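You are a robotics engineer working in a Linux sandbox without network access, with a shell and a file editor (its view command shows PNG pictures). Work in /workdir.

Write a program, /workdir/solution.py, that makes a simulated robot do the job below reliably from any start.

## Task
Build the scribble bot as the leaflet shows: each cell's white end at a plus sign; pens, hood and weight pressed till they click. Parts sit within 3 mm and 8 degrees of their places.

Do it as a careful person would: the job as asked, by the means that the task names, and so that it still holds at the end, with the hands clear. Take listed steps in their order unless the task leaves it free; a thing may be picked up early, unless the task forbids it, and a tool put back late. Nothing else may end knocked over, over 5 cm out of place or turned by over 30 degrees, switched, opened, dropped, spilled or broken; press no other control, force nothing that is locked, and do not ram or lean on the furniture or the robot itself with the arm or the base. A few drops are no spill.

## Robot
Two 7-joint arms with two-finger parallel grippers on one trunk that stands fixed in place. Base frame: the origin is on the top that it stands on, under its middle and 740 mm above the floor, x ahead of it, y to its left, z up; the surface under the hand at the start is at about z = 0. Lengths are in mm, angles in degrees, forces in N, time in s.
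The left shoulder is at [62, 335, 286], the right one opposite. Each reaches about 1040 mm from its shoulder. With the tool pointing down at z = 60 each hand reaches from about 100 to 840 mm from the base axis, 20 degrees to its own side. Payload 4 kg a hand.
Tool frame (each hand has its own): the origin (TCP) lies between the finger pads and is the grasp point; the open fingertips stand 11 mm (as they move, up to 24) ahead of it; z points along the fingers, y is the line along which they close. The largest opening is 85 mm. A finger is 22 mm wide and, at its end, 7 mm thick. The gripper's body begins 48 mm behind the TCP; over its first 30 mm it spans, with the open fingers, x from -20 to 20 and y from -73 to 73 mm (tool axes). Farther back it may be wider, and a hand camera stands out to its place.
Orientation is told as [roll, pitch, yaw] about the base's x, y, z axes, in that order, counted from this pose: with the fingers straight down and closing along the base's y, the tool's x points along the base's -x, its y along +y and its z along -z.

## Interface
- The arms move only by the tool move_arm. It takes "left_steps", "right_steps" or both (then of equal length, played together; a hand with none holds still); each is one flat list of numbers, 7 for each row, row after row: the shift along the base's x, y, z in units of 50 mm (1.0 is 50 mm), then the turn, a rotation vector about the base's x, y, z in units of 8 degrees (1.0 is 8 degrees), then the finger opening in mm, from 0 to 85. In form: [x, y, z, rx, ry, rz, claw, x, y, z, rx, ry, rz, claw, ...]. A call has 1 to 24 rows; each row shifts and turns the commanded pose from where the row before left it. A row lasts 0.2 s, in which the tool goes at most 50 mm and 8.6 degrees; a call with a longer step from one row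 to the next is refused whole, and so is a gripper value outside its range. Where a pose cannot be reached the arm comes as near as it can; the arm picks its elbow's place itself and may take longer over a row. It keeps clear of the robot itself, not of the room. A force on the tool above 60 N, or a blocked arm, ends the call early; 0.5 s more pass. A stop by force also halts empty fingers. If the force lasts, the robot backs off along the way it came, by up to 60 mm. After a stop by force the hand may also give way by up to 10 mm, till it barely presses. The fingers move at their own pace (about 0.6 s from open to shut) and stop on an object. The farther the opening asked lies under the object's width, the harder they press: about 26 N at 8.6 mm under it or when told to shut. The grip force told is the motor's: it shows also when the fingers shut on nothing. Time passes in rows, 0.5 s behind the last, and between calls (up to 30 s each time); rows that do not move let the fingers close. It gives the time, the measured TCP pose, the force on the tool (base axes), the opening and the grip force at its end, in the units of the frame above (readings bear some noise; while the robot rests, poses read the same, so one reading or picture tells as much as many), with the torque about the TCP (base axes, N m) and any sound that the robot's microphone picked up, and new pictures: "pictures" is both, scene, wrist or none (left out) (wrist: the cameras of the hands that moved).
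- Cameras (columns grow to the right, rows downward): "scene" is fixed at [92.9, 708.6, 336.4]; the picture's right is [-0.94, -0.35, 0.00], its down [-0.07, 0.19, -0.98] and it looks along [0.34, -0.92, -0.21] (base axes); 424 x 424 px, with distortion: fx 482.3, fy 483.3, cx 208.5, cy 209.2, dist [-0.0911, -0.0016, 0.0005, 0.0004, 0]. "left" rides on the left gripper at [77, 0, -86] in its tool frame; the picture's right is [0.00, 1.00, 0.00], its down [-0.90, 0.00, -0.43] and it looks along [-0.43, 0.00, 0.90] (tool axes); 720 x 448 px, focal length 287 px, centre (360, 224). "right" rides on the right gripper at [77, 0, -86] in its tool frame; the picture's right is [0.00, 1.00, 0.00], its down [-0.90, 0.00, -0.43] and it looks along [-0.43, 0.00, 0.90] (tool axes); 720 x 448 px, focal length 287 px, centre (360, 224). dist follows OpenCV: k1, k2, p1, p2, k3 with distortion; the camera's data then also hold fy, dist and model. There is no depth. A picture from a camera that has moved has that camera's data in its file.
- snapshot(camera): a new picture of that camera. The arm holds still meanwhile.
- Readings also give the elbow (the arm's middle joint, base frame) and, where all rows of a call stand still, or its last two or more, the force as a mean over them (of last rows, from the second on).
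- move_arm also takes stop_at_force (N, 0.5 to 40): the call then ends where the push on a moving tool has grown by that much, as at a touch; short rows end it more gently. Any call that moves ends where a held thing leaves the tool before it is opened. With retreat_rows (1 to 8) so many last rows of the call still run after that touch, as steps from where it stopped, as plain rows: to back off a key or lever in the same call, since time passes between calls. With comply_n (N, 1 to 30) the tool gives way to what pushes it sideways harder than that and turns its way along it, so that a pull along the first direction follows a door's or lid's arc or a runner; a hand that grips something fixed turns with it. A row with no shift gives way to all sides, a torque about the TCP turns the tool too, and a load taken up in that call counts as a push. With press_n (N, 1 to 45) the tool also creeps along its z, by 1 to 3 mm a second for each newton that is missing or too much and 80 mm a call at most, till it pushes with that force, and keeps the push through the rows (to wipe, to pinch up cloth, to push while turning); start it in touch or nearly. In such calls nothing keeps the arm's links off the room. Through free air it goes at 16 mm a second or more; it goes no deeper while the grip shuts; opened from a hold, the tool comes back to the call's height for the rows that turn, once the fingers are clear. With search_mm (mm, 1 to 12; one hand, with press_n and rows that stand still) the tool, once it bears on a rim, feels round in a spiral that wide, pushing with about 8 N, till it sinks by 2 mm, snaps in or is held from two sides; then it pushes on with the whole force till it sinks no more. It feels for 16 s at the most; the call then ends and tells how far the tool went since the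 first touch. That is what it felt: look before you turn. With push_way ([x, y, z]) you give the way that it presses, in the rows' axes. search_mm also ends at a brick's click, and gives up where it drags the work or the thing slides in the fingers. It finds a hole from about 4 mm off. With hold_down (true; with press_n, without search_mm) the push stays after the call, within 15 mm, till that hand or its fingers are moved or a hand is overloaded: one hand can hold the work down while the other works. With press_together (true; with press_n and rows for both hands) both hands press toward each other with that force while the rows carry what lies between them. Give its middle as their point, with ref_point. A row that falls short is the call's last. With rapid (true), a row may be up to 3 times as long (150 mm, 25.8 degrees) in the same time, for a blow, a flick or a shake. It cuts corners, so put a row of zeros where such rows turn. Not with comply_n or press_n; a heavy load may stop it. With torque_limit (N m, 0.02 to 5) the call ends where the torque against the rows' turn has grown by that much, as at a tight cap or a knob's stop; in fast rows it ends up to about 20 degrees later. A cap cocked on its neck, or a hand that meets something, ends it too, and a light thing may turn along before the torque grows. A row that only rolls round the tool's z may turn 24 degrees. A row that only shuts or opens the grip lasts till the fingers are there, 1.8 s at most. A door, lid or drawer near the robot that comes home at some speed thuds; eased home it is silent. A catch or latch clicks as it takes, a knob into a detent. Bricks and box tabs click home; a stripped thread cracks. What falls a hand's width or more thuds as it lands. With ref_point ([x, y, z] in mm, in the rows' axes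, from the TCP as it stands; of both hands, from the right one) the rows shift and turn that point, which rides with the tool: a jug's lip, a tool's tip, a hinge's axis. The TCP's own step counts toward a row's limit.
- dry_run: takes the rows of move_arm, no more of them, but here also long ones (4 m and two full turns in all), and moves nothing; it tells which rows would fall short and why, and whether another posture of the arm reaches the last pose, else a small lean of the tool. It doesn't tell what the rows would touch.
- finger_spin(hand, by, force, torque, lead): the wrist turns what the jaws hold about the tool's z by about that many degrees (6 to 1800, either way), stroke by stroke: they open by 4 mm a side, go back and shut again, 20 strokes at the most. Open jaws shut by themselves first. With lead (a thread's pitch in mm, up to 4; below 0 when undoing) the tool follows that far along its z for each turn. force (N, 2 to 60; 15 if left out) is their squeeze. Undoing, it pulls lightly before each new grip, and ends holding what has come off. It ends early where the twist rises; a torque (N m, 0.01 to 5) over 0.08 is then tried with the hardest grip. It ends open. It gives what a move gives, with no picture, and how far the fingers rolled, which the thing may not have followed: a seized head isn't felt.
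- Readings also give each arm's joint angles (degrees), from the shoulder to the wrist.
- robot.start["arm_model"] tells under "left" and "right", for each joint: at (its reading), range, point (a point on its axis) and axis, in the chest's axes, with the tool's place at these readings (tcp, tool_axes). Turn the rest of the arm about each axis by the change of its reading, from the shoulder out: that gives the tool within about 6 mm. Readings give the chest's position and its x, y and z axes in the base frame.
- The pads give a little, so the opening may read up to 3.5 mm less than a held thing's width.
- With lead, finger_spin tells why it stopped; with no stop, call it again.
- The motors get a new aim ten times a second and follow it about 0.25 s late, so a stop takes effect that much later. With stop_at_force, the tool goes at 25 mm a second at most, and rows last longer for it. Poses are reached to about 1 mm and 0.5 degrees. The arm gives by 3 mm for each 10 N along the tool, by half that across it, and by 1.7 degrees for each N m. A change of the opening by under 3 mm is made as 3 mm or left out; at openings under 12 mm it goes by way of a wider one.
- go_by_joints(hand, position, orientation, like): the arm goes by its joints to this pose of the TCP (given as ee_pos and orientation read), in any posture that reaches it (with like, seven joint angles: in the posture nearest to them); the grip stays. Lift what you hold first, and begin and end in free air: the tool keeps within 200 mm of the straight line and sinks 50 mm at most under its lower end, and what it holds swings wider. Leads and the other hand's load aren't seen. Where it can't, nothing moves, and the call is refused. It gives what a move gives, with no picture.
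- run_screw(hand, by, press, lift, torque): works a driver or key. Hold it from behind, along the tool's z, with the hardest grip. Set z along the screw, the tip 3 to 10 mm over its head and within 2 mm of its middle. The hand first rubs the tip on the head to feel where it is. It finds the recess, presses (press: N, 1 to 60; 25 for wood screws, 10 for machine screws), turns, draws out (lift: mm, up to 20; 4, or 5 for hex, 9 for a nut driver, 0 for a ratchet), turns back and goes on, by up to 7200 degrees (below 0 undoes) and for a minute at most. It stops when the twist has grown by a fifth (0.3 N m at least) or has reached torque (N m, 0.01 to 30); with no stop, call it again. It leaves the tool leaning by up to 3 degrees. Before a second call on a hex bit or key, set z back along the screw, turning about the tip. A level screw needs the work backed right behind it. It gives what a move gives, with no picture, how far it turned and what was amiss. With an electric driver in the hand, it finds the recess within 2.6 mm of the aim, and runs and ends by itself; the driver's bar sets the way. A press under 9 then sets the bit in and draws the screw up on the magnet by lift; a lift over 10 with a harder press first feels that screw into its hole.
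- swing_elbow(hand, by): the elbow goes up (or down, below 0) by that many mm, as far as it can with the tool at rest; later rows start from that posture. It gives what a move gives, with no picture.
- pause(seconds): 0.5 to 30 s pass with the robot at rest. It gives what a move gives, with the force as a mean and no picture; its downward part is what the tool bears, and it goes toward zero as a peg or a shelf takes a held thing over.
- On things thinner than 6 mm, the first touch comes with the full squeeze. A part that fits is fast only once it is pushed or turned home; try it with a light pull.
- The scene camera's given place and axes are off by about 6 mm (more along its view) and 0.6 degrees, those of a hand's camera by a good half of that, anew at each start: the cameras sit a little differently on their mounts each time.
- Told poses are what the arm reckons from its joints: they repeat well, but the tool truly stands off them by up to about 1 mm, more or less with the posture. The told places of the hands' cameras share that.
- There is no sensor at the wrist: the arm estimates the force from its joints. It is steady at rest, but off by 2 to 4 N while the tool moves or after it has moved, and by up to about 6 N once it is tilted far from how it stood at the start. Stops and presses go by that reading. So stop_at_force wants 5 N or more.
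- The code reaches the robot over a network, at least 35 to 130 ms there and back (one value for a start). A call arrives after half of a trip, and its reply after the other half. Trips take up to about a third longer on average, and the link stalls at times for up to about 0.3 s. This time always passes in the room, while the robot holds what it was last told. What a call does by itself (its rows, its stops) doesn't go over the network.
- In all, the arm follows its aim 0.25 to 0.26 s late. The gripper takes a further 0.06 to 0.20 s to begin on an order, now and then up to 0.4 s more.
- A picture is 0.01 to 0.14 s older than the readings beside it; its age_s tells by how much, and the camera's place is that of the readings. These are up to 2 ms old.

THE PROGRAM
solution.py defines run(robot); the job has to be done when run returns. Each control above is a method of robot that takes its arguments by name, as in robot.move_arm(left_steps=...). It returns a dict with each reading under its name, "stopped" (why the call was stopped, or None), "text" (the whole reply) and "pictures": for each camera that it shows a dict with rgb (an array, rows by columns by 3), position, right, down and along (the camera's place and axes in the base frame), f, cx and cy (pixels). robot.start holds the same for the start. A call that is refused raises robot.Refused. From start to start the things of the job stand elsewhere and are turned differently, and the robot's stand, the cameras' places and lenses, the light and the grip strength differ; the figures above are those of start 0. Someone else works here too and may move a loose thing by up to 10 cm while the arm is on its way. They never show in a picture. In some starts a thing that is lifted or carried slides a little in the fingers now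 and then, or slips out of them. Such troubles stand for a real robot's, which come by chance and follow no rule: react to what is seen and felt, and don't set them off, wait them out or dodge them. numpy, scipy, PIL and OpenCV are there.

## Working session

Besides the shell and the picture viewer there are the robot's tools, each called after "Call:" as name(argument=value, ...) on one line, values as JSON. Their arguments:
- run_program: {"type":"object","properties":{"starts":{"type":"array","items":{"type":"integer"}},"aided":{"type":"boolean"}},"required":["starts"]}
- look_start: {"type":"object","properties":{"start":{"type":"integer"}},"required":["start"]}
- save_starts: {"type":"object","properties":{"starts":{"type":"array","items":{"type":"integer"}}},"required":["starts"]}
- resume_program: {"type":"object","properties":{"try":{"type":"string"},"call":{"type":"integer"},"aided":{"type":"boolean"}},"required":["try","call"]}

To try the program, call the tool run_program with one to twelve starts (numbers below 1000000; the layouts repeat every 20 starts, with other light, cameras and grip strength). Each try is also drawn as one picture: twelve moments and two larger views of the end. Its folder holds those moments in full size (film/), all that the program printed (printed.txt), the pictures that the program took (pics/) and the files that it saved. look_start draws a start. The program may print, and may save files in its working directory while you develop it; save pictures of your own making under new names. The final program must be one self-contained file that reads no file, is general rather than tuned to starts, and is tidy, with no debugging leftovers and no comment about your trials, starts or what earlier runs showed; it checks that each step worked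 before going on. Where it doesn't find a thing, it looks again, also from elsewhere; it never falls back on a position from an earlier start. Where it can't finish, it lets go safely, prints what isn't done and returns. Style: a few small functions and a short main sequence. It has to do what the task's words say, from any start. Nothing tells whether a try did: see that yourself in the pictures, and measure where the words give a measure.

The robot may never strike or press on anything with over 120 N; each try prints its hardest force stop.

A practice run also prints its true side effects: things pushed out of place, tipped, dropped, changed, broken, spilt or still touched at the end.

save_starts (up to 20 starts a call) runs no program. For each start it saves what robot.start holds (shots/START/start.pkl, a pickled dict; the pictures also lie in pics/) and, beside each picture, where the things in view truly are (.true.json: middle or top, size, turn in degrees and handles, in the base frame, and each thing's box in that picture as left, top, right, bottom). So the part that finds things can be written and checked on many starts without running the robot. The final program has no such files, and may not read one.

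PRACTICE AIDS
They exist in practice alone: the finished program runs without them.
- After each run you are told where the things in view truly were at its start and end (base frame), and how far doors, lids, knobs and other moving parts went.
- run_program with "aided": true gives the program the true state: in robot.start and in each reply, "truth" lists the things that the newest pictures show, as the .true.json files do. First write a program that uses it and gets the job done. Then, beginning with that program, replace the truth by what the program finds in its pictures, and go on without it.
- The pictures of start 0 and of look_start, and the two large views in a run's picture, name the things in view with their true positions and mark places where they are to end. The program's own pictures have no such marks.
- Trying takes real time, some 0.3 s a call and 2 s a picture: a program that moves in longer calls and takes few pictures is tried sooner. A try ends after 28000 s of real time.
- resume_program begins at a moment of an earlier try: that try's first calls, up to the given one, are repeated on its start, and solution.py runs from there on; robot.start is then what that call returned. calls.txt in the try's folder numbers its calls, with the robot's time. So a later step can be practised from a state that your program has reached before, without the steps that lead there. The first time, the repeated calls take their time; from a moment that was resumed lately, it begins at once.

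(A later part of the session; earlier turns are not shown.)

Call:
run_program(starts=[91415,91405,91400,91401,91403,91406,91408,91410,91412,91417,91418,91419])

```text
start 91415: the program ran to its end; ended at 1237 s after 742 calls; force stops 0; side effects: none; picture: runs/048_start91415/film.png
truly, at the start (base frame, mm): round cell middle [92.0, 41.0, 7.0], turned -57.0 degrees; round cell middle [199.0, 4.0, 19.0], turned 57.0 degrees; shaker motor middle [309.0, -251.0, 41.0], turned 62.0 degrees; red felt pen middle [385.0, 165.0, 57.0], turned -90.0 degrees; blue felt pen middle [385.0, 110.0, 57.0], turned -90.0 degrees; green felt pen middle [385.0, 55.0, 57.0], turned -90.0 degrees; motor hood middle [441.0, -368.0, 29.0], turned 132.0 degrees; wobble weight middle [267.0, -356.0, 18.0], turned 55.0 degrees; bot leaflet middle [594.0, -49.0, 133.0], turned -90.0 degrees; blue club t-shirt middle [620.0, -512.0, 37.0], its own corners (two of the hem, then the upper outer ends) [[633.0, -579.0, 2.0], [602.0, -535.0, 2.0], [611.0, -402.0, 1.0], [684.0, -526.0, 5.0]], the middle of its top edge [627.0, -475.0, 56.0], 17% lying open; bot deck middle [330.0, -107.0, 71.0], turned -90.0 degrees; blue project board middle [330.0, -100.0, 31.0], turned -90.0 degrees; green club t-shirt middle [619.0, 310.0, 35.0], its own corners (two of the hem, then the upper outer ends) [[538.0, 315.0, 2.0], [614.0, 333.0, 1.0], [635.0, 212.0, 1.0], [558.0, 383.0, 3.0]], the middle of its top edge [711.0, 258.0, 2.0], 17% lying open
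truly, at the end (base frame, mm): round cell middle [315.0, -69.0, 69.0], turned -90.0 degrees; round cell middle [347.0, -69.0, 69.0], turned 90.0 degrees; shaker motor middle [331.0, -122.0, 91.0], turned 104.0 degrees; red felt pen middle [282.0, -52.0, 59.0], turned -149.0 degrees; blue felt pen middle [378.0, -52.0, 59.0], turned -30.0 degrees; green felt pen middle [331.0, -162.0, 59.0], turned -59.0 degrees; motor hood middle [330.0, -122.0, 93.0], turned -168.0 degrees; wobble weight middle [331.0, -132.0, 118.0], turned -90.0 degrees; bot deck middle [330.0, -107.0, 71.0], turned -90.0 degrees; blue project board middle [330.0, -100.0, 31.0], turned -90.0 degrees; green club t-shirt middle [619.0, 310.0, 35.0], its own corners (two of the hem, then the upper outer ends) [[538.0, 315.0, 2.0], [614.0, 333.0, 1.0], [635.0, 212.0, 1.0], [558.0, 383.0, 3.0]], the middle of its top edge [711.0, 258.0, 2.0], 17% lying open; bot leaflet middle [594.0, -49.0, 133.0], turned -90.0 degrees
The scribble bot is built.

start 91405: the program ran to its end; ended at 1127 s after 655 calls; force stops 0; side effects: none; picture: runs/048_start91405/film.png
truly, at the start (base frame, mm): round cell middle [153.0, 282.0, 19.0], turned -74.0 degrees; round cell middle [151.0, 182.0, 19.0], turned 24.0 degrees; shaker motor middle [395.0, 84.0, 41.0], turned -68.0 degrees; red felt pen middle [335.0, 315.0, 57.0], turned -90.0 degrees; blue felt pen middle [335.0, 260.0, 57.0], turned -90.0 degrees; green felt pen middle [335.0, 205.0, 57.0], turned -90.0 degrees; motor hood middle [418.0, -214.0, 29.0], turned 45.0 degrees; wobble weight middle [224.0, -43.0, 18.0], turned 31.0 degrees; bot deck middle [280.0, 43.0, 71.0], turned -90.0 degrees; green club t-shirt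 middle [569.0, 460.0, 35.0], its own corners (two of the hem, then the upper outer ends) [[488.0, 465.0, 2.0], [564.0, 483.0, 1.0], [585.0, 362.0, 1.0], [508.0, 533.0, 3.0]], the middle of its top edge [660.0, 408.0, 2.0], 17% lying open; bot leaflet middle [557.0, 64.0, 133.0], turned -93.0 degrees; blue project board middle [280.0, 50.0, 31.0], turned -90.0 degrees
truly, at the end (base frame, mm): round cell middle [264.0, 82.0, 69.0], turned -90.0 degrees; round cell middle [296.0, 83.0, 69.0], turned 90.0 degrees; shaker motor middle [281.0, 28.0, 91.0], turned -31.0 degrees; red felt pen middle [232.0, 98.0, 59.0], turned 76.0 degrees; blue felt pen middle [328.0, 98.0, 59.0], turned 107.0 degrees; green felt pen middle [281.0, -12.0, 59.0], turned 180.0 degrees; motor hood middle [280.0, 28.0, 93.0], turned 75.0 degrees; wobble weight middle [281.0, 18.0, 118.0], turned -89.0 degrees; bot deck middle [280.0, 43.0, 71.0], turned -90.0 degrees; blue club t-shirt middle [570.0, -362.0, 37.0], its own corners (two of the hem, then the upper outer ends) [[582.0, -429.0, 2.0], [552.0, -385.0, 2.0], [561.0, -252.0, 1.0], [633.0, -376.0, 5.0]], the middle of its top edge [577.0, -325.0, 56.0], 17% lying open; blue project board middle [280.0, 50.0, 31.0], turned -90.0 degrees; bot leaflet middle [557.0, 64.0, 133.0], turned -93.0 degrees
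The scribble bot is built.

start 91400: the program ran to its end; ended at 1098 s after 661 calls; force stops 0; side effects: none; picture: runs/048_start91400/film.png
truly, at the start (base frame, mm): round cell middle [300.0, 177.0, 19.0], turned 159.0 degrees; round cell middle [261.0, 22.0, 19.0], turned -129.0 degrees; shaker motor middle [405.0, -245.0, 41.0], turned -164.0 degrees; red felt pen middle [385.0, 215.0, 57.0], turned -90.0 degrees; blue felt pen middle [385.0, 160.0, 57.0], turned -90.0 degrees; green felt pen middle [385.0, 105.0, 57.0], turned -90.0 degrees; motor hood middle [380.0, -348.0, 29.0], turned 31.0 degrees; wobble weight middle [255.0, -282.0, 18.0], turned 150.0 degrees; bot deck middle [330.0, -57.0, 71.0], turned -90.0 degrees; bot leaflet middle [595.0, -71.0, 133.0], turned -90.0 degrees; blue project board middle [330.0, -50.0, 31.0], turned -90.0 degrees; blue club t-shirt middle [620.0, -462.0, 37.0], its own corners (two of the hem, then the upper outer ends) [[633.0, -529.0, 2.0], [602.0, -485.0, 2.0], [611.0, -352.0, 1.0], [684.0, -476.0, 5.0]], the middle of its top edge [627.0, -425.0, 56.0], 17% lying open; green club t-shirt middle [619.0, 360.0, 35.0], its own corners (two of the hem, then the upper outer ends) [[538.0, 365.0, 2.0], [614.0, 383.0, 1.0], [635.0, 262.0, 1.0], [558.0, 433.0, 3.0]], the middle of its top edge [710.0, 308.0, 2.0], 17% lying open
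truly, at the end (base frame, mm): round cell middle [314.0, -18.0, 69.0], turned -90.0 degrees; round cell middle [346.0, -18.0, 69.0], turned 90.0 degrees; red felt pen middle [282.0, -2.0, 59.0], turned 76.0 degrees; blue felt pen middle [378.0, -2.0, 59.0], turned 74.0 degrees; green felt pen middle [330.0, -112.0, 59.0], turned 43.0 degrees; motor hood middle [330.0, -72.0, 93.0], turned -148.0 degrees; wobble weight middle [331.0, -82.0, 118.0], turned -90.0 degrees; bot deck middle [330.0, -57.0, 71.0], turned -90.0 degrees; blue project board middle [330.0, -50.0, 31.0], turned -90.0 degrees; green club t-shirt middle [619.0, 360.0, 35.0], its own corners (two of the hem, then the upper outer ends) [[538.0, 365.0, 2.0], [614.0, 383.0, 1.0], [635.0, 262.0, 1.0], [558.0, 433.0, 3.0]], the middle of its top edge [710.0, 308.0, 2.0], 17% lying open; bot leaflet middle [595.0, -71.0, 133.0], turned -90.0 degrees
The scribble bot is built.

start 91401: the program ran to its end; ended at 1164 s after 650 calls; force stops 0; side effects: none; picture: runs/048_start91401/film.png
truly, at the start (base frame, mm): round cell middle [304.0, 255.0, 20.0], turned 168.0 degrees; round cell middle [263.0, 121.0, 19.0], turned 175.0 degrees; shaker motor middle [320.0, 151.0, 41.0], turned -25.0 degrees; red felt pen middle [385.0, 265.0, 57.0], turned -90.0 degrees; blue felt pen middle [385.0, 210.0, 57.0], turned -90.0 degrees; green felt pen middle [385.0, 155.0, 57.0], turned -90.0 degrees; motor hood middle [415.0, -298.0, 29.0], turned -144.0 degrees; wobble weight middle [216.0, -24.0, 18.0], turned -2.0 degrees; bot leaflet middle [595.0, -7.0, 133.0], turned -89.0 degrees; bot deck middle [330.0, -7.0, 71.0], turned -90.0 degrees; green club t-shirt middle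 [619.0, 410.0, 35.0], its own corners (two of the hem, then the upper outer ends) [[538.0, 415.0, 2.0], [614.0, 433.0, 1.0], [635.0, 312.0, 1.0], [558.0, 483.0, 3.0]], the middle of its top edge [710.0, 358.0, 2.0], 17% lying open; blue project board middle [330.0, 0.0, 31.0], turned -90.0 degrees; blue club t-shirt middle [620.0, -412.0, 37.0], its own corners (two of the hem, then the upper outer ends) [[632.0, -479.0, 2.0], [602.0, -435.0, 2.0], [611.0, -302.0, 1.0], [684.0, -426.0, 5.0]], the middle of its top edge [627.0, -375.0, 56.0], 17% lying open
truly, at the end (base frame, mm): round cell middle [347.0, 32.0, 69.0], turned 90.0 degrees; round cell middle [314.0, 31.0, 69.0], turned -90.0 degrees; shaker motor middle [331.0, -22.0, 91.0], turned -163.0 degrees; red felt pen middle [282.0, 48.0, 59.0], turned -71.0 degrees; blue felt pen middle [378.0, 48.0, 59.0], turned 77.0 degrees; green felt pen middle [331.0, -62.0, 59.0], turned -180.0 degrees; motor hood middle [331.0, -22.0, 93.0], turned 21.0 degrees; wobble weight middle [331.0, -32.0, 118.0], turned -90.0 degrees; bot deck middle [330.0, -7.0, 71.0], turned -90.0 degrees; blue project board middle [330.0, 0.0, 31.0], turned -90.0 degrees; blue club t-shirt middle [620.0, -412.0, 37.0], its own corners (two of the hem, then the upper outer ends) [[632.0, -479.0, 2.0], [602.0, -435.0, 2.0], [611.0, -302.0, 1.0], [684.0, -426.0, 5.0]], the middle of its top edge [627.0, -375.0, 56.0], 17% lying open; bot leaflet middle [595.0, -7.0, 133.0], turned -89.0 degrees
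The scribble bot is built.

start 91403: the program ran to its end; ended at 1960 s after 1079 calls; force stops 0; side effects: none; picture: runs/048_start91403/film.png
truly, at the start (base frame, mm): round cell middle [319.0, 324.0, 19.0], turned -116.0 degrees; round cell middle [257.0, 178.0, 19.0], turned -148.0 degrees; shaker motor middle [437.0, 59.0, 41.0], turned 121.0 degrees; red felt pen middle [385.0, 365.0, 57.0], turned -90.0 degrees; blue felt pen middle [385.0, 310.0, 57.0], turned -90.0 degrees; green felt pen middle [385.0, 255.0, 57.0], turned -90.0 degrees; motor hood middle [264.0, -4.0, 29.0], turned -169.0 degrees; wobble weight middle [292.0, -144.0, 18.0], turned 174.0 degrees; bot deck middle [330.0, 93.0, 71.0], turned -90.0 degrees; green club t-shirt middle [619.0, 510.0, 35.0], its own corners (two of the hem, then the upper outer ends) [[538.0, 515.0, 2.0], [614.0, 533.0, 1.0], [635.0, 412.0, 1.0], [558.0, 583.0, 3.0]], the middle of its top edge [710.0, 458.0, 2.0], 17% lying open; blue project board middle [330.0, 100.0, 31.0], turned -90.0 degrees; bot leaflet middle [602.0, 134.0, 133.0], turned -91.0 degrees
truly, at the end (base frame, mm): round cell middle [346.0, 133.0, 69.0], turned 90.0 degrees; round cell middle [314.0, 132.0, 69.0], turned -90.0 degrees; red felt pen middle [282.0, 149.0, 59.0], turned 15.0 degrees; blue felt pen middle [378.0, 148.0, 59.0], turned -29.0 degrees; green felt pen middle [330.0, 38.0, 59.0], turned 43.0 degrees; motor hood middle [330.0, 78.0, 93.0], turned 6.0 degrees; wobble weight middle [330.0, 69.0, 118.0], turned -89.0 degrees; bot deck middle [330.0, 93.0, 71.0], turned -90.0 degrees; blue project board middle [330.0, 100.0, 31.0], turned -90.0 degrees; blue club t-shirt middle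 [620.0, -312.0, 37.0], its own corners (two of the hem, then the upper outer ends) [[632.0, -379.0, 2.0], [602.0, -335.0, 2.0], [610.0, -202.0, 1.0], [683.0, -326.0, 5.0]], the middle of its top edge [627.0, -275.0, 56.0], 17% lying open; bot leaflet middle [602.0, 134.0, 133.0], turned -91.0 degrees
The blue pen slipped from the fingers.
The weight slipped from the fingers.
The weight slipped from the fingers.
The scribble bot is built.

start 91406: the program ran to its end; ended at 1417 s after 817 calls; force stops 0; side effects: none; picture: runs/048_start91406/film.png
truly, at the start (base frame, mm): round cell middle [225.0, 305.0, 19.0], turned -90.0 degrees; round cell middle [202.0, 231.0, 19.0], turned -79.0 degrees; shaker motor middle [281.0, 166.0, 41.0], turned -22.0 degrees; red felt pen middle [335.0, 315.0, 57.0], turned -90.0 degrees; blue felt pen middle [335.0, 260.0, 57.0], turned -90.0 degrees; green felt pen middle [335.0, 205.0, 57.0], turned -90.0 degrees; motor hood middle [200.0, 42.0, 29.0], turned -129.0 degrees; wobble weight middle [310.0, -183.0, 18.0], turned 131.0 degrees; bot deck middle [280.0, 43.0, 71.0], turned -90.0 degrees; bot leaflet middle [562.0, 132.0, 133.0], turned -90.0 degrees; blue project board middle [280.0, 50.0, 31.0], turned -90.0 degrees; green club t-shirt middle [569.0, 460.0, 35.0], its own corners (two of the hem, then the upper outer ends) [[488.0, 465.0, 2.0], [564.0, 483.0, 1.0], [585.0, 362.0, 1.0], [508.0, 533.0, 3.0]], the middle of its top edge [661.0, 408.0, 2.0], 17% lying open
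truly, at the end (base frame, mm): round cell middle [264.0, 81.0, 69.0], turned -91.0 degrees; round cell middle [296.0, 82.0, 69.0], turned 90.0 degrees; shaker motor middle [280.0, 28.0, 91.0], turned 173.0 degrees; red felt pen middle [232.0, 98.0, 59.0], turned 91.0 degrees; blue felt pen middle [328.0, 98.0, 59.0], turned -145.0 degrees; green felt pen middle [280.0, -12.0, 59.0], turned 16.0 degrees; motor hood middle [280.0, 28.0, 93.0], turned 40.0 degrees; wobble weight middle [280.0, 19.0, 118.0], turned -89.0 degrees; bot deck middle [280.0, 43.0, 71.0], turned -90.0 degrees; green club t-shirt middle [569.0, 460.0, 35.0], its own corners (two of the hem, then the upper outer ends) [[488.0, 465.0, 2.0], [564.0, 483.0, 1.0], [585.0, 362.0, 1.0], [508.0, 533.0, 3.0]], the middle of its top edge [661.0, 408.0, 2.0], 17% lying open; blue project board middle [280.0, 50.0, 31.0], turned -90.0 degrees; bot leaflet middle [562.0, 132.0, 133.0], turned -90.0 degrees
The cell slipped from the fingers.
The cell slipped from the fingers.
The blue pen slipped from the fingers.
The scribble bot is built.

start 91408: the program ran to its end; ended at 1067 s after 615 calls; force stops 0; side effects: none; picture: runs/048_start91408/film.png
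truly, at the start (base frame, mm): round cell middle [207.0, 240.0, 19.0], turned -14.0 degrees; round cell middle [219.0, 169.0, 19.0], turned 12.0 degrees; shaker motor middle [315.0, -198.0, 41.0], turned -46.0 degrees; red felt pen middle [385.0, 265.0, 57.0], turned -90.0 degrees; blue felt pen middle [385.0, 210.0, 57.0], turned -90.0 degrees; green felt pen middle [385.0, 155.0, 57.0], turned -90.0 degrees; motor hood middle [296.0, -287.0, 29.0], turned -79.0 degrees; wobble weight middle [217.0, -172.0, 18.0], turned -29.0 degrees; bot deck middle [330.0, -7.0, 71.0], turned -90.0 degrees; bot leaflet middle [608.0, 12.0, 133.0], turned -91.0 degrees; blue project board middle [330.0, 0.0, 31.0], turned -90.0 degrees; green club t-shirt middle [619.0, 410.0, 35.0], its own corners (two of the hem, then the upper outer ends) [[538.0, 415.0, 2.0], [614.0, 433.0, 1.0], [635.0, 312.0, 1.0], [558.0, 483.0, 3.0]], the middle of its top edge [710.0, 358.0, 2.0], 17% lying open
truly, at the end (base frame, mm): round cell middle [347.0, 32.0, 69.0], turned 90.0 degrees; round cell middle [314.0, 32.0, 69.0], turned -90.0 degrees; red felt pen middle [282.0, 48.0, 59.0], turned 75.0 degrees; blue felt pen middle [378.0, 48.0, 59.0], turned -118.0 degrees; green felt pen middle [330.0, -62.0, 59.0], turned 166.0 degrees; motor hood middle [330.0, -22.0, 93.0], turned 106.0 degrees; wobble weight middle [331.0, -32.0, 118.0], turned -90.0 degrees; bot deck middle [330.0, -7.0, 71.0], turned -90.0 degrees; blue project board middle [330.0, 0.0, 31.0], turned -90.0 degrees; blue club t-shirt middle [620.0, -412.0, 37.0], its own corners (two of the hem, then the upper outer ends) [[632.0, -479.0, 2.0], [602.0, -435.0, 2.0], [611.0, -302.0, 1.0], [684.0, -426.0, 5.0]], the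 middle of its top edge [627.0, -375.0, 56.0], 17% lying open; bot leaflet middle [608.0, 12.0, 133.0], turned -91.0 degrees
The scribble bot is built.

start 91410: the program ran to its end; ended at 1276 s after 722 calls; force stops 0; side effects: none; picture: runs/048_start91410/film.png
truly, at the start (base frame, mm): round cell middle [421.0, 275.0, 19.0], turned 104.0 degrees; round cell middle [257.0, 187.0, 19.0], turned 47.0 degrees; shaker motor middle [427.0, -116.0, 41.0], turned 76.0 degrees; red felt pen middle [385.0, 265.0, 57.0], turned -90.0 degrees; blue felt pen middle [385.0, 210.0, 57.0], turned -90.0 degrees; green felt pen middle [385.0, 155.0, 57.0], turned -90.0 degrees; motor hood middle [339.0, -273.0, 29.0], turned -99.0 degrees; wobble weight middle [164.0, -160.0, 7.0], turned 105.0 degrees; bot deck middle [330.0, -7.0, 71.0], turned -90.0 degrees; bot leaflet middle [604.0, 45.0, 133.0], turned -89.0 degrees; blue project board middle [330.0, 0.0, 31.0], turned -90.0 degrees; blue club t-shirt middle [620.0, -412.0, 37.0], its own corners (two of the hem, then the upper outer ends) [[632.0, -479.0, 2.0], [602.0, -435.0, 2.0], [611.0, -302.0, 1.0], [684.0, -426.0, 5.0]], the middle of its top edge [627.0, -375.0, 56.0], 17% lying open
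truly, at the end (base frame, mm): round cell middle [314.0, 31.0, 69.0], turned -90.0 degrees; round cell middle [346.0, 32.0, 69.0], turned 91.0 degrees; shaker motor middle [331.0, -22.0, 91.0], turned 84.0 degrees; red felt pen middle [282.0, 47.0, 59.0], turned 16.0 degrees; blue felt pen middle [378.0, 48.0, 59.0], turned 31.0 degrees; green felt pen middle [331.0, -62.0, 59.0], turned -164.0 degrees; motor hood middle [331.0, -22.0, 93.0], turned -85.0 degrees; wobble weight middle [331.0, -31.0, 118.0], turned -88.0 degrees; bot deck middle [330.0, -7.0, 71.0], turned -89.0 degrees; blue project board middle [330.0, 0.0, 31.0], turned -90.0 degrees; green club t-shirt middle [619.0, 410.0, 35.0], its own corners (two of the hem, then the upper outer ends) [[538.0, 415.0, 2.0], [614.0, 433.0, 1.0], [635.0, 312.0, 1.0], [558.0, 483.0, 3.0]], the middle of its top edge [710.0, 358.0, 2.0], 17% lying open; bot leaflet middle [604.0, 45.0, 133.0], turned -89.0 degrees
The scribble bot is built.

start 91412: the program ran to its end; ended at 1172 s after 662 calls; force stops 0; side effects: none; picture: runs/048_start91412/film.png
truly, at the start (base frame, mm): round cell middle [212.0, 196.0, 19.0], turned -85.0 degrees; round cell middle [225.0, 60.0, 19.0], turned 115.0 degrees; shaker motor middle [409.0, -130.0, 41.0], turned 78.0 degrees; red felt pen middle [385.0, 265.0, 57.0], turned -90.0 degrees; blue felt pen middle [385.0, 210.0, 57.0], turned -90.0 degrees; green felt pen middle [385.0, 155.0, 57.0], turned -90.0 degrees; motor hood middle [257.0, -73.0, 29.0], turned 42.0 degrees; wobble weight middle [233.0, -281.0, 18.0], turned 3.0 degrees; bot deck middle [330.0, -7.0, 71.0], turned -90.0 degrees; blue project board middle [330.0, 0.0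, 31.0], turned -90.0 degrees; bot leaflet middle [608.0, -14.0, 133.0], turned -92.0 degrees; green club t-shirt middle [619.0, 410.0, 35.0], its own corners (two of the hem, then the upper outer ends) [[538.0, 415.0, 2.0], [614.0, 433.0, 1.0], [635.0, 312.0, 1.0], [558.0, 483.0, 3.0]], the middle of its top edge [711.0, 358.0, 2.0], 17% lying open
truly, at the end (base frame, mm): round cell middle [313.0, 33.0, 69.0], turned -90.0 degrees; round cell middle [346.0, 33.0, 69.0], turned 91.0 degrees; red felt pen middle [282.0, 48.0, 59.0], turned 74.0 degrees; blue felt pen middle [378.0, 48.0, 59.0], turned 105.0 degrees; green felt pen middle [330.0, -62.0, 59.0], turned 75.0 degrees; motor hood middle [330.0, -22.0, 93.0], turned -133.0 degrees; wobble weight middle [330.0, -31.0, 118.0], turned -91.0 degrees; bot deck middle [330.0, -7.0, 71.0], turned -90.0 degrees; blue project board middle [330.0, 0.0, 31.0], turned -90.0 degrees; blue club t-shirt middle [620.0, -412.0, 37.0], its own corners (two of the hem, then the upper outer ends) [[632.0, -480.0, 2.0], [602.0, -435.0, 2.0], [610.0, -302.0, 1.0], [683.0, -426.0, 5.0]], the middle of its top edge [627.0, -375.0, 56.0], 17% lying open; bot leaflet middle [608.0, -14.0, 133.0], turned -92.0 degrees
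The scribble bot is built.

start 91417: the program ran to its end; ended at 1540 s after 816 calls; force stops 0; side effects: none; picture: runs/048_start91417/film.png
truly, at the start (base frame, mm): round cell middle [196.0, 214.0, 19.0], turned 111.0 degrees; round cell middle [187.0, 131.0, 19.0], turned 178.0 degrees; shaker motor middle [382.0, 53.0, 41.0], turned 42.0 degrees; red felt pen middle [335.0, 215.0, 57.0], turned -90.0 degrees; blue felt pen middle [335.0, 160.0, 57.0], turned -90.0 degrees; green felt pen middle [335.0, 105.0, 57.0], turned -90.0 degrees; motor hood middle [185.0, -222.0, 29.0], turned 18.0 degrees; wobble weight middle [446.0, -298.0, 7.0], turned 93.0 degrees; bot leaflet middle [550.0, -50.0, 133.0], turned -90.0 degrees; bot deck middle [280.0, -57.0, 71.0], turned -90.0 degrees; blue project board middle [280.0, -50.0, 31.0], turned -90.0 degrees; green club t-shirt middle [569.0, 360.0, 35.0], its own corners (two of the hem, then the upper outer ends) [[488.0, 365.0, 2.0], [564.0, 383.0, 1.0], [585.0, 262.0, 1.0], [508.0, 433.0, 3.0]], the middle of its top edge [661.0, 308.0, 2.0], 17% lying open
truly, at the end (base frame, mm): round cell middle [296.0, -17.0, 69.0], turned 90.0 degrees; round cell middle [264.0, -18.0, 69.0], turned -90.0 degrees; shaker motor middle [280.0, -72.0, 91.0], turned 145.0 degrees; red felt pen middle [232.0, -2.0, 59.0], turned 3.0 degrees; blue felt pen middle [328.0, -2.0, 59.0], turned -47.0 degrees; green felt pen middle [280.0, -112.0, 59.0], turned -57.0 degrees; motor hood middle [280.0, -72.0, 93.0], turned -158.0 degrees; wobble weight middle [280.0, -81.0, 118.0], turned -91.0 degrees; bot deck middle [280.0, -57.0, 71.0], turned -90.0 degrees; green club t-shirt middle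 [569.0, 360.0, 35.0], its own corners (two of the hem, then the upper outer ends) [[488.0, 365.0, 2.0], [564.0, 383.0, 1.0], [585.0, 262.0, 1.0], [508.0, 433.0, 3.0]], the middle of its top edge [661.0, 308.0, 2.0], 17% lying open; blue project board middle [280.0, -50.0, 31.0], turned -90.0 degrees; bot leaflet middle [550.0, -50.0, 133.0], turned -90.0 degrees
The cell slipped from the fingers.
The cell slipped from the fingers.
The scribble bot is built.

start 91418: the program ran to its end; ended at 1513 s after 829 calls; force stops 0; side effects: none; picture: runs/048_start91418/film.png
truly, at the start (base frame, mm): round cell middle [204.0, 179.0, 19.0], turned -23.0 degrees; round cell middle [187.0, 108.0, 19.0], turned 31.0 degrees; shaker motor middle [445.0, 48.0, 41.0], turned 129.0 degrees; red felt pen middle [385.0, 265.0, 57.0], turned -90.0 degrees; blue felt pen middle [385.0, 210.0, 57.0], turned -90.0 degrees; green felt pen middle [385.0, 155.0, 57.0], turned -90.0 degrees; motor hood middle [381.0, -313.0, 29.0], turned -168.0 degrees; wobble weight middle [220.0, -225.0, 18.0], turned 83.0 degrees; bot leaflet middle [610.0, -70.0, 133.0], turned -89.0 degrees; bot deck middle [330.0, -7.0, 71.0], turned -90.0 degrees; blue project board middle [330.0, 0.0, 31.0], turned -90.0 degrees
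truly, at the end (base frame, mm): round cell middle [346.0, 32.0, 69.0], turned 90.0 degrees; round cell middle [314.0, 32.0, 69.0], turned -90.0 degrees; red felt pen middle [282.0, 48.0, 59.0], turned -47.0 degrees; blue felt pen middle [378.0, 48.0, 59.0], turned 75.0 degrees; green felt pen middle [330.0, -62.0, 59.0], turned 77.0 degrees; motor hood middle [330.0, -22.0, 93.0], turned -5.0 degrees; wobble weight middle [329.0, -31.0, 118.0], turned -97.0 degrees; bot deck middle [330.0, -7.0, 71.0], turned -90.0 degrees; blue project board middle [330.0, 0.0, 31.0], turned -90.0 degrees; green club t-shirt middle [619.0, 410.0, 35.0], its own corners (two of the hem, then the upper outer ends) [[538.0, 415.0, 2.0], [614.0, 433.0, 1.0], [635.0, 312.0, 1.0], [558.0, 483.0, 3.0]], the middle of its top edge [710.0, 358.0, 2.0], 17% lying open; bot leaflet middle [610.0, -70.0, 133.0], turned -89.0 degrees
The red pen slipped from the fingers.
The weight slipped from the fingers.
The scribble bot is built.

start 91419: the program ran to its end; ended at 1170 s after 664 calls; force stops 0; side effects: none; picture: runs/048_start91419/film.png
truly, at the start (base frame, mm): round cell middle [201.0, 231.0, 19.0], turned 26.0 degrees; round cell middle [241.0, 49.0, 19.0], turned 121.0 degrees; shaker motor middle [430.0, -92.0, 41.0], turned -14.0 degrees; red felt pen middle [385.0, 265.0, 57.0], turned -90.0 degrees; blue felt pen middle [385.0, 210.0, 57.0], turned -90.0 degrees; green felt pen middle [385.0, 155.0, 57.0], turned -90.0 degrees; motor hood middle [256.0, -149.0, 29.0], turned -37.0 degrees; wobble weight middle [308.0, -258.0, 18.0], turned 164.0 degrees; bot deck middle [330.0, -7.0, 71.0], turned -90.0 degrees; bot leaflet middle [611.0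, 16.0, 133.0], turned -91.0 degrees; blue project board middle [330.0, 0.0, 31.0], turned -90.0 degrees; green club t-shirt middle [619.0, 410.0, 35.0], its own corners (two of the hem, then the upper outer ends) [[538.0, 415.0, 2.0], [614.0, 433.0, 1.0], [635.0, 312.0, 1.0], [558.0, 483.0, 3.0]], the middle of its top edge [710.0, 358.0, 2.0], 17% lying open
truly, at the end (base frame, mm): round cell middle [314.0, 32.0, 69.0], turned -90.0 degrees; round cell middle [346.0, 32.0, 69.0], turned 90.0 degrees; shaker motor middle [330.0, -22.0, 91.0], turned -159.0 degrees; red felt pen middle [282.0, 48.0, 59.0], turned 0.0 degrees; blue felt pen middle [378.0, 48.0, 59.0], turned -47.0 degrees; green felt pen middle [330.0, -62.0, 59.0], turned 74.0 degrees; motor hood middle [330.0, -22.0, 93.0], turned 93.0 degrees; wobble weight middle [330.0, -31.0, 118.0], turned -90.0 degrees; bot deck middle [330.0, -7.0, 71.0], turned -90.0 degrees; blue project board middle [330.0, 0.0, 31.0], turned -90.0 degrees; green club t-shirt middle [619.0, 410.0, 35.0], its own corners (two of the hem, then the upper outer ends) [[538.0, 415.0, 2.0], [614.0, 433.0, 1.0], [635.0, 312.0, 1.0], [558.0, 483.0, 3.0]], the middle of its top edge [710.0, 358.0, 2.0], 17% lying open; bot leaflet middle [611.0, 16.0, 133.0], turned -91.0 degrees
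The scribble bot is built.
```

```bash
cd /workdir && cmp solution.py solution_048.py && echo same && python3 -m py_compile solution.py && echo compiles && wc -l solution.py && grep -n -i -E "open\(|pickle|truth|imwrite|\.save\(|debug|start ?[0-9]{2,}" solution.py; grep -n "print(" solution.py
```

```text
same
compiles
1318 solution.py
530:def footprint(tool):
589:                and all(abs(footprint(pose) - footprint(other)).max() > 30 for other in self.barred)
1211:            print(f'The {part.name} slipped from the fingers.')
1314:        print(f'Stopped: {trouble}.')
1318:    print('Not done: ' + ', '.join(undone) if undone else 'The scribble bot is built.')
```

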